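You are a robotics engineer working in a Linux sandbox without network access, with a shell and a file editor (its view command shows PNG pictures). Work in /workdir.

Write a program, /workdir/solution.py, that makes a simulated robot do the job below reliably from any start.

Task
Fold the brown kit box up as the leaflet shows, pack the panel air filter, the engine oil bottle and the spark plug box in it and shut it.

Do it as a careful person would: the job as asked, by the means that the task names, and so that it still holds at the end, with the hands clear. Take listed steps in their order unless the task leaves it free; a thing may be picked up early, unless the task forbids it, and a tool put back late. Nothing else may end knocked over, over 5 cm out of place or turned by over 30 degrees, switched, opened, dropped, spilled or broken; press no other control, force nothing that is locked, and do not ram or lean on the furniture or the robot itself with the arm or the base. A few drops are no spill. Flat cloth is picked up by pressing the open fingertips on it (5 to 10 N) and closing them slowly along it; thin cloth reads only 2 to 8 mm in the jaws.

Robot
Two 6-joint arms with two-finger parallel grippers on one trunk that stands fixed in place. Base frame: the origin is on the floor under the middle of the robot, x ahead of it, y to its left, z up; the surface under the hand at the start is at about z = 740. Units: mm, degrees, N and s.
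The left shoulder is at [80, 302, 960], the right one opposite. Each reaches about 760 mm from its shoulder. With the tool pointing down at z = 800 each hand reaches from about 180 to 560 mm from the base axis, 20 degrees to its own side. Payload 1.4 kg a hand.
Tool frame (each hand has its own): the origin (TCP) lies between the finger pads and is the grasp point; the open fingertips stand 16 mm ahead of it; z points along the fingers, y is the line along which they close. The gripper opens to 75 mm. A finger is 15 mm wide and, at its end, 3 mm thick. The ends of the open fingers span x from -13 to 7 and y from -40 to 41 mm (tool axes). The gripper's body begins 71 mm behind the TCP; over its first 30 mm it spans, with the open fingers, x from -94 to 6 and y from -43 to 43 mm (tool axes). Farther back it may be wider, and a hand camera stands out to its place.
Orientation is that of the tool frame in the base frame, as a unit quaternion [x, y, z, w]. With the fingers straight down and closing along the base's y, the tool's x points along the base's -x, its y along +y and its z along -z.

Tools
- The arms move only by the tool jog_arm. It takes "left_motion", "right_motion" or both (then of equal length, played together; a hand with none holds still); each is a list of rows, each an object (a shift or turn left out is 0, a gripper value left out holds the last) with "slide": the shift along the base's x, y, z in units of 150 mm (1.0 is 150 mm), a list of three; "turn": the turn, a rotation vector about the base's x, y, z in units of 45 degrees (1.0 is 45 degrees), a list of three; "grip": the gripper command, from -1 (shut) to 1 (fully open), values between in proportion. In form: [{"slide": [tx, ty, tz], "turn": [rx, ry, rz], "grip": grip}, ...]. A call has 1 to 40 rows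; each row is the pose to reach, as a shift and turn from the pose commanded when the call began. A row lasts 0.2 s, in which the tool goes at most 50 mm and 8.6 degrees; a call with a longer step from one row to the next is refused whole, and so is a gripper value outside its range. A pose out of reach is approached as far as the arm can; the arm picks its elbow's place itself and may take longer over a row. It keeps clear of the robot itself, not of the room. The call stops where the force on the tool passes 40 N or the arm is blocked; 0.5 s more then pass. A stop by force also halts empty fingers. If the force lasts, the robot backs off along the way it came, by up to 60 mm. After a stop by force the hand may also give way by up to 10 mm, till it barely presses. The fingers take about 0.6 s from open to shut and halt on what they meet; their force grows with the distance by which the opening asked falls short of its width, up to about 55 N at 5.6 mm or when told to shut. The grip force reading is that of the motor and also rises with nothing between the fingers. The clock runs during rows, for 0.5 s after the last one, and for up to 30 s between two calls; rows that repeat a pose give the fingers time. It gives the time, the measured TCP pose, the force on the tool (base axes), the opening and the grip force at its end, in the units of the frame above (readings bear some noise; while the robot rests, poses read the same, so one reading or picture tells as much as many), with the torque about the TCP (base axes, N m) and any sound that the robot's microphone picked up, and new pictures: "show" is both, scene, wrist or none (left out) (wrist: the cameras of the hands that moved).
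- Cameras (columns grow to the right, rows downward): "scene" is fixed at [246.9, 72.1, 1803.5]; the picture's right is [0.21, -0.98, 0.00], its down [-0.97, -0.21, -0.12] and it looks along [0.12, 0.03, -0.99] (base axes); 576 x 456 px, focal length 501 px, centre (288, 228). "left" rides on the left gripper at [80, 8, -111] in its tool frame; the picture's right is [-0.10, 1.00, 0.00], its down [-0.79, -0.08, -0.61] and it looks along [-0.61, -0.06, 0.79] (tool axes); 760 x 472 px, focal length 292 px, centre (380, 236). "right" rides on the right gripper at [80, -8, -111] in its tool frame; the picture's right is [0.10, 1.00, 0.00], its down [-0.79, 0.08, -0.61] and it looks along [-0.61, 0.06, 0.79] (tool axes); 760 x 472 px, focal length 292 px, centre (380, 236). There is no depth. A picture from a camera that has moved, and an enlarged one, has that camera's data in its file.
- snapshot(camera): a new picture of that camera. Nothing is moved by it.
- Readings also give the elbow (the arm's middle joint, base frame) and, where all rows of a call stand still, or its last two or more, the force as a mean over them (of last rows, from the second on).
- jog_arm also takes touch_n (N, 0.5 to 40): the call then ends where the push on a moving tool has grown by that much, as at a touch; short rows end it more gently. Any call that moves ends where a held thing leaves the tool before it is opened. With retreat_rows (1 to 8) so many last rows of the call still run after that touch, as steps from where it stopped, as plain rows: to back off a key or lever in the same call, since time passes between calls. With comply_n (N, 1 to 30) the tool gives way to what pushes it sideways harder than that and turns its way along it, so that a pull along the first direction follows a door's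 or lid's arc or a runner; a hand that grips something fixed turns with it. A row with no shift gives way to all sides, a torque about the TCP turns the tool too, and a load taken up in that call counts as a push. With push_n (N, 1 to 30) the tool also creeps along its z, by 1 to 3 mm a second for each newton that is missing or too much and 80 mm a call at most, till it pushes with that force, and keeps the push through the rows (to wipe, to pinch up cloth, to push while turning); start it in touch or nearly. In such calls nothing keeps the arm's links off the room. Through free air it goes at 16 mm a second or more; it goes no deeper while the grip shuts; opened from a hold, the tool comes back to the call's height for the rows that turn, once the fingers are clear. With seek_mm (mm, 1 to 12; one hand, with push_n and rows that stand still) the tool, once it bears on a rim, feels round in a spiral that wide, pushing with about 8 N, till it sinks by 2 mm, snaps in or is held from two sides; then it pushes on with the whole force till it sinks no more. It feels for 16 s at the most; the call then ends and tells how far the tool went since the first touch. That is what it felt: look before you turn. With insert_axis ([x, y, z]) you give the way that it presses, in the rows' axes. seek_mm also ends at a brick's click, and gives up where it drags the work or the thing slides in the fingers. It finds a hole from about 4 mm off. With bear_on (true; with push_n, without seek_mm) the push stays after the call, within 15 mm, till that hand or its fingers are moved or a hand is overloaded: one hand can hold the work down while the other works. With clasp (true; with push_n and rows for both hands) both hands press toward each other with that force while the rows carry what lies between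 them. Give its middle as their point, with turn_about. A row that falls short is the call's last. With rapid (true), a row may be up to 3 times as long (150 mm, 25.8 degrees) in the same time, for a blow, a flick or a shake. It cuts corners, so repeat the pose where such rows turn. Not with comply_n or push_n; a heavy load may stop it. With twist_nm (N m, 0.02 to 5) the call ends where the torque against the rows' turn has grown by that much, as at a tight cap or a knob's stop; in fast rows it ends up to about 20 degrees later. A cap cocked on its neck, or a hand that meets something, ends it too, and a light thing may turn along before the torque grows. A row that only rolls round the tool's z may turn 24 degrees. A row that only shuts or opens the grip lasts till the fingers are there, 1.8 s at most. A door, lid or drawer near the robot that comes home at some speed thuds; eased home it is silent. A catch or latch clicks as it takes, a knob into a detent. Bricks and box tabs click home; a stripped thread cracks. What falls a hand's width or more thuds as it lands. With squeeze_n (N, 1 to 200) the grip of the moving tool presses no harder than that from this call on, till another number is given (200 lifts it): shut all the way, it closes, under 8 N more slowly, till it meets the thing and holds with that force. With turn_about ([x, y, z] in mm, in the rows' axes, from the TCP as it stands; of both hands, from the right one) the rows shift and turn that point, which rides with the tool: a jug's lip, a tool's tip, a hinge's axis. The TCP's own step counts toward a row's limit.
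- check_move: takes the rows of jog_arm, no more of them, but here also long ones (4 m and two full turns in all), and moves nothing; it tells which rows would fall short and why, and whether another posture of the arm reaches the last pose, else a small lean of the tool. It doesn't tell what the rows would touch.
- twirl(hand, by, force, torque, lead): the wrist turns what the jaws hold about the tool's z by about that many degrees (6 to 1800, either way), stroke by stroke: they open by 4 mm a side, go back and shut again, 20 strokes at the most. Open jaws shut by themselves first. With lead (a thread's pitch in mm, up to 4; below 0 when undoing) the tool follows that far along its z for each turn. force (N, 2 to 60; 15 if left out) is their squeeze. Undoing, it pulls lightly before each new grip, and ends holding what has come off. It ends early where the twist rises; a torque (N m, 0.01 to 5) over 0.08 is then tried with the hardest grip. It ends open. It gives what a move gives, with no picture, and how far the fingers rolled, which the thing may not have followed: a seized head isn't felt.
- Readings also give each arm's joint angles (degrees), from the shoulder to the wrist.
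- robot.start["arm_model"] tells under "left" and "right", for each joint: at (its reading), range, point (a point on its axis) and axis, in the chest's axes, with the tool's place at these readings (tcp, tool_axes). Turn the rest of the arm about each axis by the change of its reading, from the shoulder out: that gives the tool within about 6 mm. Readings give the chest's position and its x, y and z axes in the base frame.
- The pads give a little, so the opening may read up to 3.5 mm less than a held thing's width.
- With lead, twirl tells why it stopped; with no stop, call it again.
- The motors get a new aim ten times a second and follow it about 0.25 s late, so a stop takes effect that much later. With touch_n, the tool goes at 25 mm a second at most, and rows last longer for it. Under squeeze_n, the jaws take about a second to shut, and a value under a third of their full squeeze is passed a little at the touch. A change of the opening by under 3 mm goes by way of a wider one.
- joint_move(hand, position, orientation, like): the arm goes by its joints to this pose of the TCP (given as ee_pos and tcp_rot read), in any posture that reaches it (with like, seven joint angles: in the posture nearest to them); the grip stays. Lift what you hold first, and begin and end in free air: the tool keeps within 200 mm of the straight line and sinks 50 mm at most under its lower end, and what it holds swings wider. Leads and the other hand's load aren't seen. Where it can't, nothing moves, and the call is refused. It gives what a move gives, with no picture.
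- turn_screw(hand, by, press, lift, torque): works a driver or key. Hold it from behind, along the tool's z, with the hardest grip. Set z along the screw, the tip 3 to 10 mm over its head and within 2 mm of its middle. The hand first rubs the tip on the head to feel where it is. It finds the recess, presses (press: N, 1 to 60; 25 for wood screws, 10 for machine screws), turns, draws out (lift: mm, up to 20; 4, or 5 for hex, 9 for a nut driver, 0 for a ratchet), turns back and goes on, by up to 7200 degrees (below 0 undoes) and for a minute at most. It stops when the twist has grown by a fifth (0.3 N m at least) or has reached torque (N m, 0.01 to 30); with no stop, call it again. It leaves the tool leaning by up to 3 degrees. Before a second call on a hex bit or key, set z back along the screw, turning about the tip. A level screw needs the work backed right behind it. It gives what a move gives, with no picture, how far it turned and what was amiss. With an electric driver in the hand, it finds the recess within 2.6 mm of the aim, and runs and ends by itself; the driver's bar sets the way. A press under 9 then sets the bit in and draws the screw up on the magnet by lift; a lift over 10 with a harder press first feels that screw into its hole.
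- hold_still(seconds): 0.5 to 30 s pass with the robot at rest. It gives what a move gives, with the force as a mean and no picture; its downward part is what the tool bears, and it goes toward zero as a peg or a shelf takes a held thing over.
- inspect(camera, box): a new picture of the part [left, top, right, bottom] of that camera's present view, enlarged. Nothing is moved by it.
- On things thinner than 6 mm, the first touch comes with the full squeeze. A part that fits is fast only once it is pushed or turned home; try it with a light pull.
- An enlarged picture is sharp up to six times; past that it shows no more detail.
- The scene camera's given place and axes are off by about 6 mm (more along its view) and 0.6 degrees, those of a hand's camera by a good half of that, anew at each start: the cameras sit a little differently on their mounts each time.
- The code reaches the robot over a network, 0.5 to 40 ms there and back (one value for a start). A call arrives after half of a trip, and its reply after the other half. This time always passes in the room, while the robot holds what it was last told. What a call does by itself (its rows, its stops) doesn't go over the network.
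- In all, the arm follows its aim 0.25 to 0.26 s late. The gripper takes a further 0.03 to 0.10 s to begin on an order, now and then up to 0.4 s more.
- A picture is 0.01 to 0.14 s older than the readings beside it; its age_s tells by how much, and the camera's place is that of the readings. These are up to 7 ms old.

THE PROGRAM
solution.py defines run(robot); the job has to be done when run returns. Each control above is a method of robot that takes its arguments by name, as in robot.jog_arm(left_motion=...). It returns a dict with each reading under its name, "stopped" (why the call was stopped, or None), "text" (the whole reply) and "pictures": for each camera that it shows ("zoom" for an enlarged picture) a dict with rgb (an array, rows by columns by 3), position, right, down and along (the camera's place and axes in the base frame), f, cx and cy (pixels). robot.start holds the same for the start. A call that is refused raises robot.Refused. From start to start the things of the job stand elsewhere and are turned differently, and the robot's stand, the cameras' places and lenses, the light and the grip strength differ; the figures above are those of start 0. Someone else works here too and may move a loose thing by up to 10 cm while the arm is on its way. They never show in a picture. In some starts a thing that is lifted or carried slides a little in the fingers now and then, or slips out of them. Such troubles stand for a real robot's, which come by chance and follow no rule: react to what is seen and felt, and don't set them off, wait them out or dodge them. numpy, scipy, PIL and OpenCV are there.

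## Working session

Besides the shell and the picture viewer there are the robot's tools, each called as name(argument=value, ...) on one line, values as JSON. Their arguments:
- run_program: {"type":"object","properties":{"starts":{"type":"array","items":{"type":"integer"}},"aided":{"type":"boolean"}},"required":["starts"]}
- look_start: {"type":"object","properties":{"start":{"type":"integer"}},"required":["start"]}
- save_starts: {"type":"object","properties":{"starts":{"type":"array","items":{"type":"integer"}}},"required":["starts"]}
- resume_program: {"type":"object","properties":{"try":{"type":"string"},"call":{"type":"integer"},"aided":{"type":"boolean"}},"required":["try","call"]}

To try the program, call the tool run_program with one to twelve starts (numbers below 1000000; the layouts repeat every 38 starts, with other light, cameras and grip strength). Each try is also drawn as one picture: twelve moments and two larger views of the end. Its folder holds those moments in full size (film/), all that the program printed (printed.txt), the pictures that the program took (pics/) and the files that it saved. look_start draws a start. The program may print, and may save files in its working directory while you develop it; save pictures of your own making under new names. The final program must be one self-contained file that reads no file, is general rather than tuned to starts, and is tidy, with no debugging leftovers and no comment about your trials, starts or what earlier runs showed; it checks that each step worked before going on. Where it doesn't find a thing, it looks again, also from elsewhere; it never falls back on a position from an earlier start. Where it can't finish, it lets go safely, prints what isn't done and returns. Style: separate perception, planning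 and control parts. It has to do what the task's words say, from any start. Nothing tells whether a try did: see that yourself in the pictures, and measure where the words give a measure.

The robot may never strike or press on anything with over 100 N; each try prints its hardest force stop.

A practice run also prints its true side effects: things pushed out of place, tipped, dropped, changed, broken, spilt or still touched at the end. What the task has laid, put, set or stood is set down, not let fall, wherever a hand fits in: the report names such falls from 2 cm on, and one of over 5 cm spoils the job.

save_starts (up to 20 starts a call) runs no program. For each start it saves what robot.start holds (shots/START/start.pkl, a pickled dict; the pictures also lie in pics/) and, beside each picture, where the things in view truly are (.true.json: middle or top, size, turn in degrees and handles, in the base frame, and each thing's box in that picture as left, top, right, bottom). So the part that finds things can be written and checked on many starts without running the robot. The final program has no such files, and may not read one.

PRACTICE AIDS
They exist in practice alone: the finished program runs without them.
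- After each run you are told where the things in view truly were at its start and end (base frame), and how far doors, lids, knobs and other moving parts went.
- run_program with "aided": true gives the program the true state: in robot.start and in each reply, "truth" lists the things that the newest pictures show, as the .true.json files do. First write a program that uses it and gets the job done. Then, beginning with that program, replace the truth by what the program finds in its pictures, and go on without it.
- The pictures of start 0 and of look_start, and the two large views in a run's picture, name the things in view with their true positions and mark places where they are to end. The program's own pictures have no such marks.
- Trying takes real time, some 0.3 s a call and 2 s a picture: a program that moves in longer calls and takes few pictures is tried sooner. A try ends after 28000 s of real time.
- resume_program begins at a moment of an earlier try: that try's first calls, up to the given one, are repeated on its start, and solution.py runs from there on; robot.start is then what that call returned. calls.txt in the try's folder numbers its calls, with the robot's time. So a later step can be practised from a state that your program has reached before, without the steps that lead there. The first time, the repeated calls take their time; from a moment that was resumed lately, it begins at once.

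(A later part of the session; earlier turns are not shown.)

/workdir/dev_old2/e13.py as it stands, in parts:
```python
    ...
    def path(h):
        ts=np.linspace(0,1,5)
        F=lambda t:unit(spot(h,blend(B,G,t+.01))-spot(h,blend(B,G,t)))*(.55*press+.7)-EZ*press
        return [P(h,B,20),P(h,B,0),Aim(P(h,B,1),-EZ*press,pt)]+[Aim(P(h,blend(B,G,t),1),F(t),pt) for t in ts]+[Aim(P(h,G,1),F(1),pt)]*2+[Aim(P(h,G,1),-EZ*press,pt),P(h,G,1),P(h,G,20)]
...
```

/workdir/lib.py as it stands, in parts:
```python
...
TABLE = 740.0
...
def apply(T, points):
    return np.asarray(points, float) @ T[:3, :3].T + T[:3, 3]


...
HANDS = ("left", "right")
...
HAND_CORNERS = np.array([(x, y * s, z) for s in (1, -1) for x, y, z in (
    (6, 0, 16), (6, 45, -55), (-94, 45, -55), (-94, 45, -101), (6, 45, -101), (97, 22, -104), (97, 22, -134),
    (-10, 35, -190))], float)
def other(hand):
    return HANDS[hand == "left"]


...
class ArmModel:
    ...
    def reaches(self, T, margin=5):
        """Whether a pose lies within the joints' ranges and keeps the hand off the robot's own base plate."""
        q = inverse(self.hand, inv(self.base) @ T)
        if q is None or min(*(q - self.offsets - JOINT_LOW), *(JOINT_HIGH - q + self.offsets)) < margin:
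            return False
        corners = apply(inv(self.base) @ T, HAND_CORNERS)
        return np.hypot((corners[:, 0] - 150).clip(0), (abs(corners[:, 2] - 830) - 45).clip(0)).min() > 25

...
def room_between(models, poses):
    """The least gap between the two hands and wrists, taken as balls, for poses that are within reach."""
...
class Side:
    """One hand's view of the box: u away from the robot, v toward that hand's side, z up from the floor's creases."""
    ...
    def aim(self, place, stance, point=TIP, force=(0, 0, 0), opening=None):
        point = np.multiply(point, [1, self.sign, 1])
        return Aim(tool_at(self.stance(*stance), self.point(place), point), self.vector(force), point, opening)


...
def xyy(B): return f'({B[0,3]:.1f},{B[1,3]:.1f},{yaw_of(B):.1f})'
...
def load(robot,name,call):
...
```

```bash
cd /workdir && cat src/c_box.py src/b_arm.py dev/harness.py
```

```text
# ======================================================================================================
# Models: the box and the parts
# ======================================================================================================
# The box's frame lies in the middle of its floor, x toward its right wall and y toward the lid.

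CARD = 2.8
WALL, LID, TUCK = 58.0, 114.5, 52.3
TABS = 2  # on each inner wall
WALL_UP, EAR_IN = 58, 80  # the least angles of a wall that is up and of an ear that is in


class Panel(NamedTuple):
    parent: str
    crease: tuple
    axis: np.ndarray
    outline: np.ndarray


def mirrored(half):
    return np.array(half + [(-x, y) for x, y in half[::-1]], float)


def build_panels():
    notched = [(4, -107), (9.7, -112.3), (11.2, -117.4), (90, -117.4), (90, -59)]
    rounded = [(77.8, 231.5), (77.8, 262), (75.8, 270), (70.3, 278), (63.7, 282.2), (56, 283.8)]
    panels = {"floor": Panel("", (0, 0, 0), EX, mirrored([(93.2, -59), (93.2, 59)])),
              "front": Panel("floor", (0, -59, 0), -EX, mirrored(notched)),
              "back": Panel("floor", (0, 59, 0), EX, mirrored([(90, 59), (90, 117)])),
              "lid": Panel("back", (0, 117, 0), EX, mirrored([(82, 117), (82, 231.5)])),
              "tuck": Panel("lid", (0, 231.5, 0), EX, mirrored(rounded))}
    ear = [(90, 62.7), (141.4, 62.7), (145.3, 66.4), (145.3, 99.4), (120, 113.4), (90, 115.3)]
    wing = [(82, 120.3), (91, 121.8), (98.5, 125.4), (107, 132.4), (115.6, 142.3), (123.2, 154), (131.3, 168.5),
            (131.3, 208.4), (82, 226)]
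    for side, s in (("left ", -1), ("right ", 1)):
        for name, parent, x, outline in (
                ("front ear", "front", 90, [(x, -y) for x, y in ear[::-1]]),
                ("back ear", "back", 90, ear),
                ("wing", "lid", 82, wing),
                ("outer", "floor", 93.2, [(93.2, -60.7), (151.2, -60.7), (151.2, 60.7), (93.2, 60.7)]),
                ("rim", side + "outer", 151.2, [(151.2, -56.6), (158, -56.6), (158, 56.6), (151.2, 56.6)]),
                ("inner", side + "rim", 158, [(158, -56.6), (214.9, -53.4), (214.9, 53.4), (158, 56.6)])):
            panels[side + name] = Panel(parent, (s * x, 0, 0), -s * EY, (np.array(outline, float) * [s, 1])[::s])
    return panels


def build_outline():
    """The cut edge of the flat blank."""
    flank = [(90.5, -117.4), (91.5, -115.3), (120, -113.4), (145.3, -99.4), (145.3, -66.4), (141.4, -62.7),
             (100, -62.7), (100, -60.7), (152.6, -60.7), (152.6, -56.6), (214.9, -53.4), (214.9, -43),
             (218, -40.5), (218, -22), (214.9, -19)]
    return mirrored([(4, -107), (9.7, -112.3), (11.2, -117.4)] + flank + [(x, -y) for x, y in flank[::-1]]
                    + [(83, 117.6)] + PANELS["right wing"].outline.tolist() + [(82.9, 232.3)]
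                    + PANELS["tuck"].outline[:6].tolist())


PANELS = build_panels()
OUTLINE = build_outline()


def panel_poses(box, folds):
    """The pose of each panel, given the angle of each crease; a panel keeps its coordinates of the flat blank."""
    poses = {}
    for name, panel in PANELS.items():
        poses[name] = poses.get(panel.parent, box) @ hinge(panel.crease, panel.axis, folds.get(name, 0))
    return poses


def panel_corners(box, folds):
    return [apply(T, at_height(PANELS[name].outline)) for name, T in panel_poses(box, folds).items()]


def gape_of(folds):
    """The angle by which the lid stands open."""
    return 181 - folds["back"] - folds["lid"]


def side_stands(folds, side):
    return folds[side + " outer"] > 80


def square_side(side):
    return {f"{side} {name}": 90 for name in ("outer", "rim", "inner", "front ear", "back ear")}


class Part(NamedTuple):
    """A thing to pack: its coloured body, the length of its cap, and its place to the left in the box."""
    name: str
    size: tuple
    rounding: float
    cap: float
    slot: float


PARTS = (Part("panel air filter", (72, 48, 20), 6, 0, 44),
         Part("engine oil bottle", (70, 44, 24), 10, 18, -46),
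         Part("spark plug box", (85, 24, 24), 3, 0, -2))


# ======================================================================================================
# Models: the arms
# ======================================================================================================

HANDS = ("left", "right")
SIDE = {"left": 1.0, "right": -1.0}
SHOULDER = {hand: np.array([60, 300 * s, 960]) for hand, s in SIDE.items()}
DOWN = np.diag([-1.0, 1.0, -1.0])
TIP = (0, 0, 16)
JOINT_LOW = np.array([-148, -88, 25, -88, 2, -110.0])
JOINT_HIGH = np.array([173, 118, 175, 88, 178, 110.0])
JOINT_ZERO = np.array([0, 0, 90, 0, 90, 0.0])
JOINT_POINTS = np.array([[0, 0, 0], [20, 0, 0], [20, 0, 264], [265, 0, 324], [339, 0, 324], [374.3, 0, 324]])
LINK_MASSES = ((1, 1.5, (20, 0, 132)), (2, 1.0, (140, 0, 318)), (3, 0.47, (320, 0, 360)),
               (4, 0.4, (342, 0, 326)), (5, 0.7, (420, 0, 320)))
MOTOR_GIVE = np.array([0.17, 0.15, 0.11, 3.4, 4.3, 4.8])  # degrees per N m, seen in the readings
LINK_GIVE = np.array([0.12, 0.03, 0.10, 0.35, 0.4, 0.45])  # degrees per N m, not seen in them
DEAD_BAND = np.array([0.08, 0.18, 0.16, 0.3, 0.33, 0.35])  # degrees by which friction holds a joint back
HAND_CORNERS = np.array([(x, y * s, z) for s in (1, -1) for x, y, z in (
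    (6, 0, 16), (6, 45, -55), (-94, 45, -55), (-94, 45, -101), (6, 45, -101), (97, 22, -104), (97, 22, -134),
    (-10, 35, -190))], float)


def other(hand):
    return HANDS[hand == "left"]


def tool_at(R, place, point=TIP):
    """The pose of the tool, turned by R, that brings one of its points to a place."""
    return pose(R, np.asarray(place, float) - R @ np.asarray(point, float))


def joint_axes(hand):
    return np.array([-SIDE[hand] * EZ, EY, EY, EY, SIDE[hand] * EZ, -SIDE[hand] * EX])


def link_poses(hand, q):
    turns = map(hinge, JOINT_POINTS + SHOULDER[hand], joint_axes(hand), q - JOINT_ZERO)
    return list(itertools.accumulate(turns, np.matmul))


def forward(hand, q):
    return link_poses(hand, q)[-1] @ pose(np.c_[-EZ, EY, EX], SHOULDER[hand] + [505.3, 0, 280])


def inverse(hand, T):
    """The joint angles for a pose of the tool, or None where it is out of reach."""
    s = SIDE[hand]
    wrist = apply(T, [-44, 0, -166.3]) - SHOULDER[hand]
    heading = np.degrees(np.arctan2(wrist[1], wrist[0]))
    R = rot(EZ, -heading) @ T[:3, :3]
    swing = np.degrees(np.arcsin(np.clip(R[1, 2], -1, 1)))
    pitch = np.degrees(np.arctan2(-R[2, 2], R[0, 2]))
    rest = rot(EZ, -swing) @ rot(EY, -pitch) @ R
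    roll = np.degrees(np.arctan2(rest[2, 1], rest[1, 1]))
    out, up = np.hypot(wrist[0], wrist[1]) - 20 - 74 * cos(pitch), wrist[2] + 74 * sin(pitch)
    upper, fore, span = 264.0, np.hypot(245, 60), np.hypot(out, up)
    if not abs(upper - fore) < span < upper + fore:
        return None
    lean = np.degrees(np.arctan2(out, up) - np.arccos((upper**2 + span**2 - fore**2) / (2 * upper * span)))
    elbow = np.degrees(np.arccos((span**2 - upper**2 - fore**2) / (2 * upper * fore)) + np.arctan2(60, 245))
    return np.array([-s * heading, lean, elbow, pitch - lean - elbow + 90, 90 + s * swing, -s * roll])


def joint_lines(hand, links):
    points = [apply(link, point) for link, point in zip(links, JOINT_POINTS + SHOULDER[hand])]
    return np.array(points), np.array([link[:3, :3] @ axis for link, axis in zip(links, joint_axes(hand))])


def joint_torques(hand, q, wrench):
    """The joint torques (N m) that match a force and a torque (N mm) at the TCP."""
    points, axes = joint_lines(hand, link_poses(hand, q))
    return np.c_[np.cross(axes, forward(hand, q)[:3, 3] - points), axes] @ wrench / 1000


def gravity_torques(hand, q):
    links = link_poses(hand, q)
    points, axes = joint_lines(hand, links)
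    torques, borne, moment = np.zeros(6), 0.0, np.zeros(3)
    for j, mass, centre in LINK_MASSES[::-1]:
        borne += mass
        moment += mass * apply(links[j], SHOULDER[hand] + centre)
        lever = moment - borne * points[j]
        torques[j] = 9.81e-3 * (lever[0] * axes[j, 1] - lever[1] * axes[j, 0])
    return torques


class ArmModel:
    """Where an arm's tool and camera truly are for given motor readings, learnt from views of the blank.

    The parameters are the shoulder's pose, the joints' offsets, the camera's mount and the joints' sag.
    """
    MEAN = np.r_[np.zeros(18), 0, 0.02, 0.06, 0.4, 0.3, 0]
    SPREAD = np.r_[20, 20, 10, 1, 1, 0.3, 2, 1, 1, 4, 4, 4, 4, 4, 6, 0.35, 0.35, 0.35, 0.01, 0.02, 0.04, 0.1, 0.2, 0.01]
    PLAY = np.array([0, 0, 0, 0.08, 0.08, 0])
    VIEW_NOISE = np.array([0.5, 0.5, 0.4, 0.12, 0.12, 0.12])

    def __init__(self, hand, given_mount):
        self.hand, self.given_mount = hand, given_mount
        self.set(self.MEAN)

    def set(self, x):
        foot = pose(place=SHOULDER[self.hand] - 40 * EZ)
        self.x, self.offsets, self.sag = x, x[6:12], x[18:]
        self.base = foot @ small_pose(x[:6]) @ inv(foot)
        self.mount = self.given_mount @ small_pose(x[12:18])

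    def bend(self, torques):
        return self.offsets + self.sag * torques + self.PLAY * np.tanh(torques / 0.03)

    def tool(self, q, torques=None):
        torques = gravity_torques(self.hand, q) if torques is None else torques
        return self.base @ forward(self.hand, q + self.bend(torques))

    def joints(self, T):
        q = inverse(self.hand, inv(self.base) @ T)
        return None if q is None else q - self.bend(gravity_torques(self.hand, q - self.offsets))

    def reaches(self, T, margin=5):
        """Whether a pose lies within the joints' ranges and keeps the hand off the robot's own base plate."""
        q = inverse(self.hand, inv(self.base) @ T)
        if q is None or min(*(q - self.offsets - JOINT_LOW), *(JOINT_HIGH - q + self.offsets)) < margin:
            return False
        corners = apply(inv(self.base) @ T, HAND_CORNERS)
        return np.hypot((corners[:, 0] - 150).clip(0), (abs(corners[:, 2] - 830) - 45).clip(0)).min() > 25

    def learn(self, views):
        """Fits the parameters to pairs of joint readings and measured camera poses."""
        loads = [gravity_torques(self.hand, q) for q, _ in views]

        def misfit(x):
            self.set(x)
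            gaps = [pose_gap(self.tool(q, load), camera @ inv(self.mount)) for (q, camera), load in zip(views, loads)]
            return np.r_[np.ravel(gaps / self.VIEW_NOISE), (x - self.MEAN) / self.SPREAD]

        self.set(least_squares(misfit, self.x + 1e-3, method="lm", x_scale=self.SPREAD).x)


def room_between(models, poses):
    """The least gap between the two hands and wrists, taken as balls, for poses that are within reach."""
    balls, radii = [], np.array([35, 55, 38])
    for hand, T in poses.items():
        wrist = models[hand].base @ link_poses(hand, inverse(hand, inv(models[hand].base) @ T))[3]
        balls.append(np.r_[apply(T, [(-44, 0, -150), (-55, 0, -78)]), apply(wrist, [SHOULDER[hand] + [399, 0, 390]])])
    return (np.linalg.norm(balls[0][:, None] - balls[1], axis=2) - radii - radii[:, None]).min()




# ---------------- development harness ----------------
import pickle, os, time, builtins, traceback, sys
np.set_printoptions(precision=1, suppress=True, linewidth=220)
LIVE=not re.fullmatch('/workdir(/tmp|/dev)?',os.getcwd())
TRUE={'front wall':'front','back wall':'back','lid':'lid','tuck flap':'tuck'}
SHORT={'front':'F','back':'B','lid':'lid','tuck':'tuck'}
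PIV={'front':(0,-59),'back':(0,59),'lid':(0,117),'tuck':(0,231.5)}
for _h,_s in (('left',-1),('right',1)):
    for _a,_b,_c,_p in (('lid wing','wing','w',(82,173.2)),('front ear','front ear','Fe',(90,-89)),('back ear','back ear','Be',(90,89)),('outer wall','outer','o',(93.2,0)),('wall top','rim','t',(151.2,0)),('inner wall','inner','i',(158,0))):
        TRUE[f'{_h} {_a}']=f'{_h} {_b}';SHORT[f'{_h} {_b}']=_h[0].upper()+_c;PIV[f'{_h} {_b}']=(_p[0]*_s,_p[1])
def _w(f,a):
    with open(f if LIVE else '/dev/stdout','a') as o: builtins.print(re.sub(r'\[ ','[',re.sub(' +',' ',' '.join(map(str,a)))), file=o)
def detail(*a):
    if LIVE or '-v' in sys.argv: _w('detail.txt',a)
def print(*a):
    _w('log.txt',a)
    if LIVE: detail('#',*a)
class Spy:
    def __init__(s, robot, state=None):
        s.r, s.start, s.Refused = robot, robot.start, robot.Refused
        s.st=state or dict(n=0,things={},G=None,said={});s.fresh=[];s.take(robot.start)
    def take(s,out):
        if out.get('truth') is not None:
            s.fresh=out['truth']
            for t in out['truth']: s.st['things'][t['name']]=dict(t,n=s.st['n'])
    def __getattr__(s, name):
        f = getattr(s.r, name)
        def g(**k):
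            try: out = f(**k)
            except s.Refused: s.st['n']+=REFUSED_COUNTS; raise
            s.st['n'] += 1; s.take(out)
            for key in out:
                if not key.startswith(('left_','right_','chest','text','truth','pictures','clock','stopped','taken','stops so')) and 'times;' not in key and 'joints allow' not in key and 'hardest press' not in key: print('  NOTE', s.st['n'], key[:110], str(out[key])[:90])
            if out.get('stopped'): detail('  STOP',s.st['n'],out['stopped'][:110])
            return out
        return g
    def folds(s,age=1e9): return {TRUE[k[14:]]:t['now'] for k,t in s.st['things'].items() if k[14:] in TRUE and s.st['n']-t['n']<=age}
    def box(s,age=3,raw=False):
        T={k:t for k,t in s.st['things'].items() if s.st['n']-t['n']<=age};b=s.st['things'].get('brown kit box')
        if not b: return None
        PP=panel_poses(pose(),s.folds());P=[(apply(PP[TRUE[k[14:]]],[*PIV[TRUE[k[14:]]],0]),t['pivot']) for k,t in T.items() if k[14:] in TRUE and 'wing' not in k]
        x=[*b['centre'][:2],b['yaw']]
        if len(P)>2:
            a,c=map(np.array,zip(*P));x=least_squares(lambda y:np.r_[(apply(planar(*y),a)-c)[:,:2].ravel(),(y-x)*('brown kit box' in T)],x,loss='soft_l1').x
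        B=planar(*x,TABLE+CARD/2)
        return B if raw or s.st['G'] is None else s.st['G']@B
    def changes(s):
        now={SHORT[k]:round(v) for k,v in s.folds().items()};b=s.st['things'].get('brown kit box');said=s.st['said']
        if b: now.update(x=round(b['centre'][0]),y=round(b['centre'][1]),z=round(b['centre'][2]),yaw=round(b['yaw']),tilt=b['tilt'])
        out=[f'{k}={v}' for k,v in now.items() if abs(v-said.get(k,0))>=2 and not said.update({k:v})]
        for p in PARTS:
            t=s.st['things'].get(p.name)
            if t and np.abs(np.subtract(t['centre'],said.get(p.name,0))).max()>2: said[p.name]=t['centre'];out.append(f"{p.name.split()[1]}{np.int32(t['centre'])}{t['yaw']:.0f}t{t['tilt']}")
        return ' '.join(out)
REFUSED_COUNTS=1
def xyy(B): return f'({B[0,3]:.1f},{B[1,3]:.1f},{yaw_of(B):.1f})'
def fstr(f): return ' '.join(f'{v}={f[k]:.0f}' for k,v in SHORT.items() if abs(f.get(k,0))>1.6)
def _plain(o):
    if isinstance(o,set): return ('__s',[p.name for p in o])
    c=type(o).__name__
    if c in globals() and isinstance(o,tuple): return ('__t',c,tuple(_plain(v) for v in o))
    if c in globals() and hasattr(o,'__dict__'): return ('__o',c,{k:_plain(v) for k,v in o.__dict__.items() if k!='robot'})
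    return {_plain(k):_plain(v) for k,v in o.items() if k!='pictures'} if isinstance(o,dict) else [_plain(v) for v in o] if isinstance(o,list) else o
def _back(o):
    if isinstance(o,tuple) and o and isinstance(o[0],str) and o[0]=='__s': return {p for p in PARTS if p.name in o[1]}
    if isinstance(o,tuple) and o and isinstance(o[0],str) and o[0]=='__t':
        if o[1]=='Part': return next(p for p in PARTS if p.name==o[2][0])
        return globals()[o[1]](*map(_back,o[2]))
    if isinstance(o,tuple) and o and isinstance(o[0],str) and o[0]=='__o':
        x=object.__new__(globals()[o[1]]);x.__dict__.update(_back(o[2]));return x
    return {_back(k):_back(v) for k,v in o.items()} if isinstance(o,dict) else [_back(v) for v in o] if isinstance(o,list) else o
def save(W):
    import zlib
    if LIVE: pickle.dump((W.robot.st['n'],zlib.compress(pickle.dumps((W.robot.st,_plain(W))))),open('ck.pkl','ab'))
def load(robot,name,call):
    import zlib
    f=open(f'/workdir/runs/{name}/ck.pkl','rb');n=-1
    while n<call: n,d=pickle.load(f)
    assert n==call,n
    st,d=pickle.loads(zlib.decompress(d));W=_back(d)
    W.__dict__.setdefault('brought',set())
    if robot: W.robot=W.arms.robot=Spy(robot,st)
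    return W
_call=Arms.call
def _logged(A,control,**k):
    stop=_call(A,control,**k);W=Spy.W;out=[]
    if W.box is None: return stop
    fr=[f for f in traceback.extract_stack() if f.name not in ('_logged','_smove','play','move','swing','grip','pinch','wait')][-1]
    for h in HANDS:
        if h+'_motion' in k or abs(A.reply[h+'_ee_pos'][1])<330:
            S=Side(W.box,h);f=lambda v:(S.axes.T@v)*[1,S.sign,1];tip=apply(A.where(h),TIP)
            out.append(f"{h[0]}{f(tip-S.centre).round().astype(int)}F{f(-A.force(h)).round().astype(int)}o{A.opening(h):.1f}")
    detail(A.robot.st['n'],fr.name,'SW' if 'like' in k else '',*out,A.robot.changes())
    if AFTER_SWING and 'like' in k and not stop: A.call(A.robot.jog_arm,**{k['hand']+'_motion':[{'slide':[0,0,0]}]})
    return stop
AFTER_SWING=False
Arms.call=_logged
_pinit=Picture.__init__
def _pi(s,data,camera): _pinit(s,data,camera);s.data=data
Picture.__init__=_pi
_fit=fit_box
USE_TRUTH=True
def fit_box(pictures,table,box,folds,expected):
    R=Spy.W.robot;t=time.process_time();B,F,Q=_fit(pictures,table,box,folds,expected);t=time.process_time()-t;Bt=R.box();Ft={**folds,**R.folds()}
    if LIVE: pickle.dump(dict(pics=[dict(png=cv2.imencode('.png',p.data['rgb'])[1],f=p.data['f'],cx=p.data['cx'],cy=p.data['cy'],camera=p.camera) for p in pictures],box=box,folds=folds,expected=expected,true_box=Bt,true_folds=Ft,fresh=list(R.folds(3)),got=(B,F),n=R.st['n']),open(f"look_{R.st['n']:04d}.pkl",'wb'))
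    if Bt is None: print('   est',xyy(B),fstr(F),f'q{Q:.2f}');return B,F,Q
    print('   true',xyy(Bt),fstr(Ft),'' if USE_TRUTH==2 else f"| err {xyy(inv(Bt)@B)} {fstr({k:F[k]-v for k,v in R.folds(3).items() if abs(F[k]-v)>3})} q{Q:.2f}")
    return (Bt,Ft,1) if USE_TRUTH else (B,F,Q)
_next=next_step
STOP_AT=None
def next_step(W):
    R=W.robot
    if R.st['G'] is None and R.box() is not None: R.st['G']=W.box@inv(R.box(9,True));print('frame',xyy(R.st['G']),'box',xyy(W.box),'bench',W.bench.crosswise[0,3],W.bench.facing[0,3])
    step=_next(W);save(W)
    print(R.st['n'],f"{W.arms.reply.get('clock',0):.0f}s",step and step.name)
    if step and STOP_AT and re.search(STOP_AT,step.name): return None
    return step
RESUME=None
_run=run
_winit=World.__init__
def _wi(s,robot): Spy.W=s;_winit(s,robot)
World.__init__=_wi
def run(robot):
    t=time.time()
    try:
        if RESUME:
            Spy.W=W=load(robot,*RESUME)
            if type(robot).__name__=='Fake': robot.attach(W)
            globals().get('main',work)(W)
        else: _run(Spy(robot))
    except Exception as e: print('EXC',*[f'{f.name}:{f.lineno}' for f in traceback.extract_tb(e.__traceback__)][-5:],repr(e)[:300])
    print('end call',Spy.W.robot.st['n'],f"clock {Spy.W.arms.reply.get('clock',0):.0f}",'real',round(time.time()-t))
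    if LIVE and QUIET: robot.inspect(camera='scene',box=[0,0,20,20])
QUIET=True
_find=find_part
def find_part(picture,part,*a):
    r=_find(picture,part,*a)
    if LIVE:
        R=Spy.W.robot;t=R.st['things'].get(part.name);G=R.st['G']
        if t and G is not None:
            Tt=G@planar(*t['centre'][:2],t['yaw'],TABLE)
            if r:
                e=min((inv(Tt)@r.pose@planar(0,0,k) for k in (0,180)),key=lambda T:abs(yaw_of(T)))
                if picture.camera[2,3]<1200 or apart(e,pose()).max()>4: detail('  find',R.st['n'],part.name[:5],'cam z',int(picture.camera[2,3]),f'misfit {r.misfit:.1f} err',xyy(e),r.size)
            elif picture.camera[2,3]<1200: pickle.dump((picture.data,picture.camera,part.name,Tt),open(f"miss_{R.st['n']}.pkl",'wb'))
    return r
SPLIT=None
_move=Arms.move
def _smove(A,paths,**k):
    fr=traceback.extract_stack()[-2].name
    if SPLIT and re.search(SPLIT,fr) and all(isinstance(p,list) for p in paths.values()):
        for each in zip(*paths.values()): _move(A,dict(zip(paths,each)),**k)
    else: _move(A,paths,**k)
Arms.move=_smove
_cc=card_change
def card_change(a,b):
    r=_cc(a,b);print('   change',round(r,2));return r
```

```bash
cd /workdir && cat src/g_control.py && cat tmp/m2.py tmp/m1.py tmp/st.py && python3 tmp/st.py 087 090
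```

```text
# ======================================================================================================
# Control: moving the arms and looking
# ======================================================================================================

class Mishap(Exception):
    """A step could not go on as planned."""


class Arms:
    """Moves the soft arms along paths of aims, making up for their sag, their friction and the forces asked."""

    def __init__(self, robot):
        self.robot, self.reply, self.clicks = robot, robot.start, 0
        self.model, self.command, self.goal, self.lead = {}, {}, {}, {}
        for hand in HANDS:
            self.model[hand] = ArmModel(hand, inv(self.reading(hand)) @ camera_pose(robot.start["pictures"][hand]))
            self.rebase(hand, 75)

    def reading(self, hand):
        return pose(Rotation.from_quat(self.reply[hand + "_tcp_rot"]).as_matrix(), self.reply[hand + "_ee_pos"])

    def joints(self, hand):
        q = inverse(hand, self.reading(hand))
        return np.delete(self.reply[hand + "_joint angles"], 2) if q is None else q

    def force(self, hand):
        return np.array(self.reply.get(hand + "_mean force", self.reply[hand + "_wrist_force"]))

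    def opening(self, hand):
        return self.reply[hand + "_opening"]

    def where(self, hand):
        return self.model[hand].tool(self.joints(hand))

    def lag(self, hand):
        return apart(self.where(hand), self.goal[hand].T)[0]

    def rebase(self, hand, opening):
        """Starts afresh from where the arm has come to rest. A push that lasts stays part of its command."""
        q, push = self.joints(hand), -np.r_[self.force(hand), np.multiply(self.reply[hand + "_ft_torque"], 1000)]
        give = joint_torques(hand, q, push) * MOTOR_GIVE * (np.linalg.norm(push[:3]) > 7)
        self.command[hand], self.goal[hand] = forward(hand, q + give), Aim(self.where(hand), opening=opening)
        self.lead[hand] = q, np.zeros(6)

    def recover(self):
        """A stop leaves both arms commanded to where they are."""
        for hand in HANDS:
            self.rebase(hand, self.goal[hand].opening)

    def at_rest(self, hand):
        return apart(self.goal[hand].T, REST[hand]).max() < 20

    def order(self, hand, aim):
        """The pose to command so that the tool gets to its aim."""
        q = self.model[hand].joints(aim.T)
        if q is None:
            raise Mishap(f"a place is out of the {hand} hand's reach")
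        before, lead = self.lead[hand]
        lead = np.clip(lead + 2 * (q - before), -DEAD_BAND, DEAD_BAND)
        self.lead[hand] = q, lead
        return forward(hand, q + lead + joint_torques(hand, q, aim.wrench) * (MOTOR_GIVE + LINK_GIVE))

    def call(self, control, **arguments):
        try:
            self.reply = control(**arguments)
        except self.robot.Refused as refusal:
            raise Mishap(refusal) from refusal
        self.clicks += str(self.reply.get("heard")).count("click")
        return self.reply["stopped"]

    def swing(self, hand, T):
        """A long move through free air: by the joints, or in a straight line where the robot finds no such way."""
        command, opening = self.order(hand, Aim(T)), self.goal[hand].opening
        if opening == 0 and self.opening(hand) > 1.5:
            raise Mishap(f"the {hand} hand has caught hold of something")
        try:
            stop = self.call(self.robot.joint_move, hand=hand, position=command[:3, 3].tolist(),
                             orientation=Rotation.from_matrix(command[:3, :3]).as_quat().tolist(),
                             like=np.insert(self.lead[hand][0], 2, 0).tolist())
        except Mishap:
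            self.move({hand: T})
            return
        if stop:
            self.recover()
            raise Mishap(stop)
        self.command[hand], self.goal[hand] = command, Aim(T, opening=opening)

    def rest(self):
        for hand in HANDS:
            if not self.at_rest(hand):
                self.swing(hand, REST[hand])
            if self.goal[hand].opening > 0:
                self.grip(hand, 0)

    def move(self, paths, speed=150.0, settle=0, carrying=False):
        """Moves each hand through its aim or list of aims; the lists of two hands are played in step."""
        rows = self.interpolate(paths, min(speed / 5, 42))
        rows = {hand: aims + aims[-1:] * settle for hand, aims in rows.items()}
        while all(rows.values()):
            done, stop = self.play({hand: aims[:40] for hand, aims in rows.items()})
            rows = {hand: aims[done:] for hand, aims in rows.items()}
            if stop:
                nearly_there = "out of reach" in stop and max(map(self.lag, rows)) < 8
                self.recover()
                if not nearly_there and (carrying or "left the tool" not in stop):
                    raise Mishap(stop)
                for hand, aims in rows.items():
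                    aims[:0] = [self.goal[hand].toward(aim, t) for aim in aims[:1] for t in (0.25, 0.5, 0.75)]

    def interpolate(self, paths, step):
        rows = {hand: [self.goal[hand]] for hand in paths}
        for aims in zip(*(path if isinstance(path, list) else [path] for path in paths.values())):
            legs = [(done[-1], aim if isinstance(aim, Aim) else Aim(aim)) for done, aim in zip(rows.values(), aims)]
            count = max(start.rows_to(end, step) for start, end in legs)
            for done, (start, end) in zip(rows.values(), legs):
                done += [start.toward(end, (k + 1) / count) for k in range(count)]
        return {hand: done[1:] for hand, done in rows.items()}

    def play(self, rows):
        """One call of jog_arm. Gives the number of rows done and why it stopped, if it did."""
        orders = {hand: [self.order(hand, aim) for aim in aims] for hand, aims in rows.items()}
        motions = {hand + "_motion": [{"slide": ((T - self.command[hand])[:3, 3] / 150).tolist(),
                                       "turn": (log_rot((T @ inv(self.command[hand]))[:3, :3]) * 4 / np.pi).tolist(),
                                       "grip": aim.opening / 37.5 - 1} for T, aim in zip(orders[hand], aims)]
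                   for hand, aims in rows.items()}
        stop = self.call(self.robot.jog_arm, **motions)
        last_row = re.search(r"row (\d+)", stop or "")
        for hand, aims in rows.items():
            done = int(last_row[1]) if last_row else len(aims)
            self.command[hand], self.goal[hand] = orders[hand][done - 1], aims[done - 1]
        return done, stop or next((key for key in self.reply if "out of reach" in key), None)

    def grip(self, hand, opening, squeeze=200):
        stop = self.call(self.robot.jog_arm, squeeze_n=squeeze, **{hand + "_motion": [{"grip": opening / 37.5 - 1}]})
        self.goal[hand].opening = opening
        if stop:
            self.recover()

    def pinch(self, hand, what, squeeze=200):
        self.grip(hand, 0, squeeze)
        if not 1.2 < self.opening(hand) < 16:
            raise Mishap(f"the {hand} hand missed {what}")

    def wait(self, seconds):
        self.call(self.robot.hold_still, seconds=seconds)

    def feel_table(self, poses):
        """Lowers the fingertips from just above the given poses; tells how much higher than there the table is."""
        self.move({hand: raised(T, 3) for hand, T in poses.items()}, speed=40)
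        free, levels = {hand: self.force(hand)[2] for hand in poses}, {}
        for depth in (2.5, 4.5, 7):
            feeling = [hand for hand in poses if hand not in levels]
            if feeling:
                self.move({hand: raised(poses[hand], -depth) for hand in feeling}, speed=20)
            for hand in feeling:
                push, height = self.force(hand)[2] - free[hand], self.where(hand)[2, 3] - poses[hand][2, 3]
                if push > 3.5 or height + depth > 1.8 or depth == 7:
                    levels[hand] = height + 0.08 * push
        return levels

    def withdraw(self):
        """Lets go of whatever the hands hold and takes them back the way their fingers point, then up and away."""
        for hand in HANDS:
            if not self.at_rest(hand):
                for back, up in ((0, 0), (50, 10), (0, 90), (0, 100)):
                    T = raised(drawn_back(self.where(hand), back), up)
                    with contextlib.suppress(Mishap):
                        self.move({hand: Aim(T, opening=min(self.opening(hand) + 10, 75))}, speed=100, settle=1)
        with contextlib.suppress(Mishap):
            self.rest()


class World:
    """What is known of the box, the parts and the table, and the looks that keep it up to date."""
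    CALIBRATION_VIEWS = ((15, 0, 0), (15, 0, 70), (15, 0, -70), (30, 50, 0), (30, -50, 30), (40, 0, 90), (40, 0, -90))

    def __init__(self, robot):
        self.robot, self.arms = robot, Arms(robot)
        self.lenses = {name: (data["f"], np.array([data["cx"], data["cy"]]))
                       for name, data in robot.start["pictures"].items()}
        self.scene = camera_pose(robot.start["pictures"]["scene"])
        self.box, self.folds, self.table, self.bench = None, dict.fromkeys(CREASES, 0.0), None, None
        self.parts, self.brought = {}, set()

    def camera(self, name):
        return self.scene if name == "scene" else self.arms.where(name) @ self.arms.model[name].mount

    def snapshot(self, name):
        return Picture(self.robot.snapshot(camera=name)["pictures"][name], self.camera(name))

    def zoom(self, name, points):
        """An enlarged picture that takes in the given points."""
        camera, (f, centre) = self.camera(name), self.lenses[name]
        seen = apply(inv(camera), points)
        pixels = seen[:, :2] / np.maximum(seen[:, 2:], 1) * f + centre
        low = np.clip(pixels.min(0) - 12, 0, 2 * centre - 40)
        high = np.clip(pixels.max(0) + 12, low + 40, 2 * centre)
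        reply = self.robot.inspect(camera=name, box=np.r_[low, high].astype(int).tolist())
        return Picture(reply["pictures"]["zoom"], camera)

    def locate_blank(self):
        self.arms.rest()
        for name in ("scene", *HANDS):
            blank = search_blank(self.snapshot(name), range(0, 360, 4))
            picture = self.zoom("scene", apply(blank, at_height(OUTLINE)))
            blank = fit_blank(picture, blank, (25, 12, 8, 4))
            if blank is not None:
                return blank, picture
        raise Mishap("the flat blank isn't seen")

    def calibrate(self):
        """Uses the flat blank as a gauge for the scene camera and both arms. Tells whether it lay still."""
        self.box, picture = self.locate_blank()
        scene = fit_camera(picture, self.box, (6, 3), spread=(6, 6, 12, 0.6, 0.6, 0.6))
        self.scene = self.scene if scene is None else scene
        for hand in HANDS:
            self.calibrate_arm(hand)
        shift = -np.mean([model.x[:3] for model in self.arms.model.values()], axis=0) * [1, 1, 0]
        self.scene, gauge = pose(place=shift) @ self.scene, pose(place=shift) @ self.box
        for hand, model in self.arms.model.items():
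            model.set(np.r_[model.x[:3] + shift, model.x[3:]])
            self.arms.rebase(hand, 0)
        self.box = self.locate_blank()[0]
        return apart(self.box, gauge).max() < 1.5

    def calibrate_arm(self, hand):
        model, views = self.arms.model[hand], []
        for view in self.CALIBRATION_VIEWS + (None,):
            try:
                self.arms.swing(hand, viewing_pose(model, apply(self.box, [0, 40, 0]), *view) if view else REST[hand])
            except Mishap:
                continue
            self.arms.wait(0.7)
            picture = self.snapshot(hand)
            if not views:
                rough = search_blank(picture, yaw_of(self.box) + np.arange(-12, 13, 3))
                picture.camera = self.box @ inv(rough) @ picture.camera
            camera = fit_camera(picture, self.box, (40, 25, 12, 6, 3) if view else (6, 3))
            if camera is not None:
                views.append((self.arms.joints(hand), camera))
                model.learn(views)
        if len(views) < 5:
            raise Mishap(f"the {hand} camera saw too little of the blank")

    def look(self, expected):
        """Clears the view and measures the box. Looks again, more widely, where it has moved or is badly seen."""
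        self.arms.rest()
        for margin in (0, 40, 120, 40):
            corners = np.concatenate(panel_corners(self.box, self.folds | expected) + panel_corners(self.box, self.folds))
            corners += margin * unit(corners - corners.mean(0)) * [1, 1, 0]
            pictures = [self.zoom(name, corners) for name in ("scene", *HANDS)]
            box, folds, seen = fit_box(pictures, self.table, self.box, self.folds, expected)
            if seen > 0.45:
                self.box, shift = box, apart(box, self.box)[0]
                if shift < 15:
                    self.folds = folds
                    return
        raise Mishap("the box isn't seen standing on the table")

    def note(self, part, pictures):
        """Notes where a part lies on the table or takes it as packed, if the pictures show it. Tells whether they do."""
        sightings = [seen for seen in (find_part(picture, part) for picture in pictures)
                     if seen and (abs(apply(inv(self.box), seen.pose[:3, 3])[:2]) > (95, 62)).any()]
        if part in self.parts and any(apart(seen.pose, self.parts[part].pose)[0] < 15 for seen in sightings):
            sightings.append(self.parts[part]._replace(misfit=3))
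        if sightings:
            self.parts[part] = min(sightings, key=lambda seen: seen.misfit)
        elif part in self.brought and any(lies_in_box(picture, part, self.box) for picture in pictures):
            del self.parts[part]
        else:
            return False
        return True

    def survey(self, parts):
        """Finds these parts: from above, or else with the hands' cameras."""
        self.arms.rest()
        halves = [self.zoom("scene", at_height([(x, y * s) for x in (200, 800) for y in (-90, 620)], TABLE))
                  for s in (1, -1)]
        for part in parts:
            if not self.note(part, halves):
                self.seek(part)

    def seek(self, part):
        """Looks for a part where it was last seen, in the box, and then all over the table."""
        places = [self.parts[part].pose[:2, 3].clip((300, -360), (700, 360))] if part in self.parts else []
        for x, y in places + [self.box[:2, 3]] + list(itertools.product((350, 620), (330, -330))):
            hand = HANDS[int(y < 0)]
            self.arms.grip(hand, 75)
            self.arms.swing(hand, viewing_pose(self.arms.model[hand], [x, y, TABLE], 5, distance=400))
            pictures = [self.snapshot(hand)]
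            self.arms.rest()
            if self.note(part, pictures):
                return
        raise Mishap(f"the {part.name} isn't seen")


def main(W):
    A=W.arms;h='left';side=Side(W.box,h);A.clicks=0
    def say(t):
        f=W.robot.folds();print(t,*[f"{k}={f[n]:.1f}" for k,n in (('F','front'),('B','back'),('o',h+' outer'),('t',h+' rim'),('i',h+' inner'),('Fe',h+' front ear'),('Be',h+' back ear'))],'op',A.opening(h),'Fz',A.force(h)[2],A.clicks)
    def grip(z,pull=0,op=None): return side.aim((0,89,z),(34,0),force=(0,0,-pull),opening=op)
    clamp=clamp_back_ear(W,'right');refold_side_wall(W,h,clamp);say('rolled')
    for sq in (8,14,20,28):
        A.grip(h,0,sq);say(f'pinch {sq}')
        with contextlib.suppress(Mishap): A.move({h:[grip(28,sq*.4),grip(16,sq*.7),grip(16,4)]},speed=50)
        say(' stroke')
        if A.clicks: break
        A.grip(h,14);say(' open')
        A.move({h:grip(32)});say(' up')
def main(W):
    s=_next(W)
    try: s.skill(W,*s.arguments)
    except Mishap as m: print('MISHAP',m)
import glob,re,sys
for d in sorted(sum((glob.glob(f'runs/{p}*') for p in sys.argv[1:]),[])):
    st={};o=d[5:];side=None;click=0;prev=None
    for l in open(d+'/detail.txt'):
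        m=re.search(r'\ds roll the (\w)',l)
        if m: side=m[1].upper();o+='\n   '+side;n=0
        if 'click' in l: click=1
        if not l[0].isdigit(): continue
        st.update({k:int(v) for k,v in re.findall(r'(\w+)=(-?\d+)',l)})
        f=l.split()[1]
        if f=='roll_side_wall': o+=f" {st.get(side+'t')}/{st.get(side+'i')}"+(f"({st['yaw']+90})" if abs(st['yaw']+90)>3 else '')
        if f=='seat_tabs':
            n+=1
            if n==3: o+=f" | {st.get(side+'t')}/{st.get(side+'i')} F{st['F']} B{st['B']}"
        if click: o+=f' click{n}';click=0
    print(re.sub(r'\n   R.*\|',' R',o).replace('\n   ',' ',1))
087_start0 L 8/7 29/13 57/13 84/19 82/36 96/51 80/86 | 68/112 F85 B88 click4 R 71/109 F85 B88 click4
087_start12 L 9/8 31/14 60/12 82/22 76/41 90/58 69/101 | 69/110 F84 B84 click4 R 69/111 F84 B84 click4
087_start13 L 7/5(6) 24/13(6) 54/13(8) 83/22(8) 83/33(8) 92/53(8) 87/77(8) | 70/110 F84 B87 click4 R 70/110 F86 B87 click4
087_start18 L 8/7 29/14 59/12 78/28 74/46 91/57 71/102 | 71/109 F84 B87 click4 R 69/111 F84 B87 click4
087_start25 L 8/7 29/14 60/12 79/26 75/45 91/57 83/82 | 71/109 F84 B88 click4 R 69/111 F86 B88 click4
087_start3 L 5/6 27/14 57/14(5) 82/21(5) 74/43(5) 98/49(5) 81/86(5) | 72/108 F85 B87 click4 R 69/111 F85 B87 click4
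087_start6 L None/None(-26) None/None(-26) None/None(-26) None/None(-26) None/None(-26) None/None(-26)
   L 7/6 25/13(4) 53/13(4) 77/26(4) 75/42(4) 89/57(4) 70/109 | 70/111 F82 B87 click10 R 69/111 F84 B87 click4
087_start9 L 8/7 28/13 56/13 78/25 75/45 92/55 78/91 | 70/110 F84 B88 click4 R 69/111 F86 B88 click4
090_start1 L 7/6(7) 22/14(7) 55/14(7) 81/20(7) 71/42(7) 92/56(7) 84/82(7) | 69/109 F84 B86 click4 R 69/111 F84 B86 click4
090_start10 L 7/6 27/13 56/13 81/24 81/39 98/49 82/84 | 72/108 F84 B88 click4 R 69/111 F86 B88 click4
090_start11 L 7/6 27/13 56/13 77/29 75/45 88/59 83/83 | 70/110 F83 B87 click4 R 70/110 F85 B87 click4
090_start2 L 8/6 28/14 59/12 80/23 66/51 95/54 80/87 | 74/107 F86 B88 click4 R 70/110 F86 B88 click4
090_start25 L 7/6 27/14 56/14 75/29 70/50 88/63 69/113 | 69/110 F83 B87 click4 R 69/111 F85 B87 click4
090_start37 L 5/6(5) 22/13(7) 54/13(7) 76/30(7) 73/43(7) 90/61(7) 79/88(7) | 70/110 F83 B88 click10 R 69/111 F85 B88 click4
090_start4 L 7/6 27/14 57/12 76/31 76/45 91/60 68/100 | 68/112 F83 B88 click4 R 70/110 F85 B88 click4
090_start5 L 8/6 28/13 58/13 82/23 82/36 97/54 81/85 | 70/110 F85 B87 click4 R 69/111 F85 B87 click10
090_start7 L 6/5(9) 16/13(9) 51/13(11) 74/33(11) 71/47(11) 79/73(11) 67/102(9) | 68/112 F83 B83
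   L 38/76 -2/119
   L
   L 29/87 10/109
   L 35/94 46/104 51/117 | 58/121 F83 B87
   L 25/92 4/119
   L 30/95(5) 46/106(5) 52/118(5) | 57/122 F83 B85
   L
090_start8 L 8/7 28/14 59/14 78/24 67/53 88/60 84/81 | 70/111 F83 B87 click4 R 69/111 F85 B87 click4
```

```bash
cd /workdir && grep -n "class Side" -A42 src/f_plan.py && cat > tmp/t.py <<'E'
import sys;sys.path.insert(0,'/workdir')
from lib import *
P=builtins.print
W=load(None,'090_start7',329);M=W.arms.model
for h in HANDS:
  s,o=Side(W.box,h),Side(W.box,other(h))
  a=s.aim((0,89,33),(34,0)).T
  for u in (30,38):
    for st in ((30,35),(30,45),(40,35),(40,45),(20,45),(20,35,0,-60),(20,40,0,60)):
      b=o.aim((u,-85,60),st).T
      P(h,u,st,M[other(h)].reaches(b),round(room_between(M,{h:a,other(h):b})), 'umax',((apply(b,HAND_CORNERS)-o.centre)@o.axes)[:,0].max().round())
E
python3 tmp/t.py
```

```text
23:class Side:
24-    """One hand's view of the box: u away from the robot, v toward that hand's side, z up from the floor's creases."""
25-
26-    def __init__(self, box, hand):
27-        yaw = yaw_of(box)
28-        self.hand, self.sign = hand, SIDE[hand]
29-        self.axes, self.centre = rot(EZ, yaw - 90 * round(yaw / 90)), box[:3, 3]
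30-
31-    def vector(self, v):
32-        return self.axes @ np.multiply(v, [1, self.sign, 1])
33-
34-    def point(self, place):
35-        return self.centre + self.vector(place)
36-
37-    def stance(self, pitch=0, lean=0, turn=0, roll=0, nod=0):
38-        """Pitch and nod point the fingers away from the robot, lean points them inward, roll is about them."""
39-        s = -self.sign
40-        tilt = rot(EY, -nod) @ rot(EX, s * lean) @ rot(EY, -pitch)
41-        return self.axes @ rot(EZ, s * turn) @ tilt @ rot(EZ, s * roll) @ DOWN
42-
43-    def tipped(self, T, v, angle):
44-        """A pose tipped outward about a line along u on the table."""
45-        return hinge(self.point((0, v, 0)), -self.sign * self.vector(EX), angle) @ T
46-
47-    def aim(self, place, stance, point=TIP, force=(0, 0, 0), opening=None):
48-        point = np.multiply(point, [1, self.sign, 1])
49-        return Aim(tool_at(self.stance(*stance), self.point(place), point), self.vector(force), point, opening)
50-
51-
52-SIDE_LIMIT = 470  # how far to the side a hand goes of its own choice, since walls may stand beside the table
53-REST = {hand: Side(pose(), hand).aim((240, 360, 1000), (25, 0, 12)).T for hand in HANDS}
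54-
55-
56-def viewing_pose(model, target, tilt, turn=0, roll=0, distance=300):
57-    """A pose within reach from which the hand's camera has a target in view beyond the fingertips."""
58-    away = np.subtract(target, SHOULDER[model.hand])
59-    heading = np.degrees(np.arctan2(away[1], away[0]))
60-    for share, back in itertools.product((1, 0.7, 0.4, 0), range(0, 260, 10)):
61-        R = rot(EZ, heading + share * turn) @ rot(EY, -tilt) @ rot(EZ, share * (roll - turn)) @ DOWN
62-        T = tool_at(R, target - back * rot(EZ, heading)[:, 0], (80 - 0.353 * distance, 0, 0.936 * distance - 111))
63-        T[2, 3] = max(T[2, 3], TABLE + 110)
64-        if model.reaches(T, 8) and abs(apply(T, HAND_CORNERS)[:, 1]).max() < SIDE_LIMIT:
65-            return T
left 30 (30, 35) True -44 umax 76.0
left 30 (30, 45) True -30 umax 76.0
left 30 (40, 35) True -51 umax 56.0
left 30 (40, 45) True -51 umax 56.0
left 30 (20, 45) True -19 umax 94.0
left 30 (20, 35, 0, -60) False -6 umax 87.0
left 30 (20, 40, 0, 60) True -61 umax 87.0
left 38 (30, 35) True -39 umax 84.0
left 38 (30, 45) True -26 umax 84.0
left 38 (40, 35) True -49 umax 64.0
left 38 (40, 45) True -46 umax 64.0
left 38 (20, 45) True -14 umax 102.0
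left 38 (20, 35, 0, -60) False -1 umax 95.0
left 38 (20, 40, 0, 60) True -55 umax 95.0
right 30 (30, 35) True -43 umax 76.0
right 30 (30, 45) True -28 umax 76.0
right 30 (40, 35) True -52 umax 56.0
right 30 (40, 45) True -55 umax 56.0
right 30 (20, 45) True -18 umax 94.0
right 30 (20, 35, 0, -60) False -13 umax 87.0
right 30 (20, 40, 0, 60) True -61 umax 87.0
right 38 (30, 35) True -39 umax 84.0
right 38 (30, 45) True -24 umax 84.0
right 38 (40, 35) True -51 umax 64.0
right 38 (40, 45) True -52 umax 64.0
right 38 (20, 45) True -13 umax 102.0
right 38 (20, 35, 0, -60) False -5 umax 95.0
right 38 (20, 40, 0, 60) True -55 umax 95.0
```

```bash
cd /workdir && cat > tmp/t.py <<'E'
import sys;sys.path.insert(0,'/workdir')
from lib import *
P=builtins.print
W=load(None,'090_start7',329);M=W.arms.model;P(xyy(W.box))
h='left'
s,o=Side(W.box,h),Side(W.box,other(h))
for wp in (34,45,55,65):
  a=s.aim((0,89,30),(wp,0)).T
  P('work',wp,M[h].reaches(a), apply(a,HAND_CORNERS)[:,2].min()-TABLE)
  for u in (0,25):
    for st in ((20,45),(20,55),(30,55),(10,50),(20,50,0,-40),(15,50,0,-70)):
      b=o.aim((u,-85,60),st).T
      P('  ',u,st,M[other(h)].reaches(b),round(room_between(M,{h:a,other(h):b})), 'umax',((apply(b,HAND_CORNERS)-o.centre)@o.axes)[:,0].max().round(),end=';')
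    P()
E
python3 tmp/t.py; grep -n "room_between" src/*.py
```

```text
(418.7,2.5,-88.2)
work 34 True 28.044842579175565
   0 (20, 45) True -36 umax 64.0;   0 (20, 55) True -18 umax 64.0;   0 (30, 55) True -25 umax 46.0;   0 (10, 50) True -19 umax 80.0;   0 (20, 50, 0, -40) True 1 umax 71.0;   0 (15, 50, 0, -70) False 11 umax 54.0;
   25 (20, 45) True -24 umax 89.0;   25 (20, 55) True -9 umax 89.0;   25 (30, 55) True -16 umax 71.0;   25 (10, 50) True -5 umax 105.0;   25 (20, 50, 0, -40) True 9 umax 96.0;   25 (15, 50, 0, -70) False 17 umax 79.0;
work 45 True 27.157359312880658
   0 (20, 45) True -22 umax 64.0;   0 (20, 55) True -8 umax 64.0;   0 (30, 55) True -18 umax 46.0;   0 (10, 50) True -4 umax 80.0;   0 (20, 50, 0, -40) True 7 umax 71.0;   0 (15, 50, 0, -70) False 15 umax 54.0;
   25 (20, 45) True -2 umax 89.0;   25 (20, 55) True 8 umax 89.0;   25 (30, 55) True -4 umax 71.0;   25 (10, 50) True 13 umax 105.0;   25 (20, 50, 0, -40) True 17 umax 96.0;   25 (15, 50, 0, -70) False 21 umax 79.0;
work 55 True 20.771424066093346
   0 (20, 45) True -7 umax 64.0;   0 (20, 55) True 3 umax 64.0;   0 (30, 55) True -6 umax 46.0;   0 (10, 50) True 7 umax 80.0;   0 (20, 50, 0, -40) True 12 umax 71.0;   0 (15, 50, 0, -70) False 16 umax 54.0;
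   25 (20, 45) True 10 umax 89.0;   25 (20, 55) True 19 umax 89.0;   25 (30, 55) True 7 umax 71.0;   25 (10, 50) True 26 umax 105.0;   25 (20, 50, 0, -40) True 24 umax 96.0;   25 (15, 50, 0, -70) False 26 umax 79.0;
work 65 True -5.7976639336710605
   0 (20, 45) True 5 umax 64.0;   0 (20, 55) True 13 umax 64.0;   0 (30, 55) True 2 umax 46.0;   0 (10, 50) True 19 umax 80.0;   0 (20, 50, 0, -40) True 18 umax 71.0;   0 (15, 50, 0, -70) False 19 umax 54.0;
   25 (20, 45) True 24 umax 89.0;   25 (20, 55) True 31 umax 89.0;   25 (30, 55) True 18 umax 71.0;   25 (10, 50) True 40 umax 105.0;   25 (20, 50, 0, -40) True 33 umax 96.0;   25 (15, 50, 0, -70) False 32 umax 79.0;
src/b_arm.py:139:def room_between(models, poses):
src/f_plan.py:130:            if across < 0.55 or footing < 12 or room_between(models, poses) < clearance:
```

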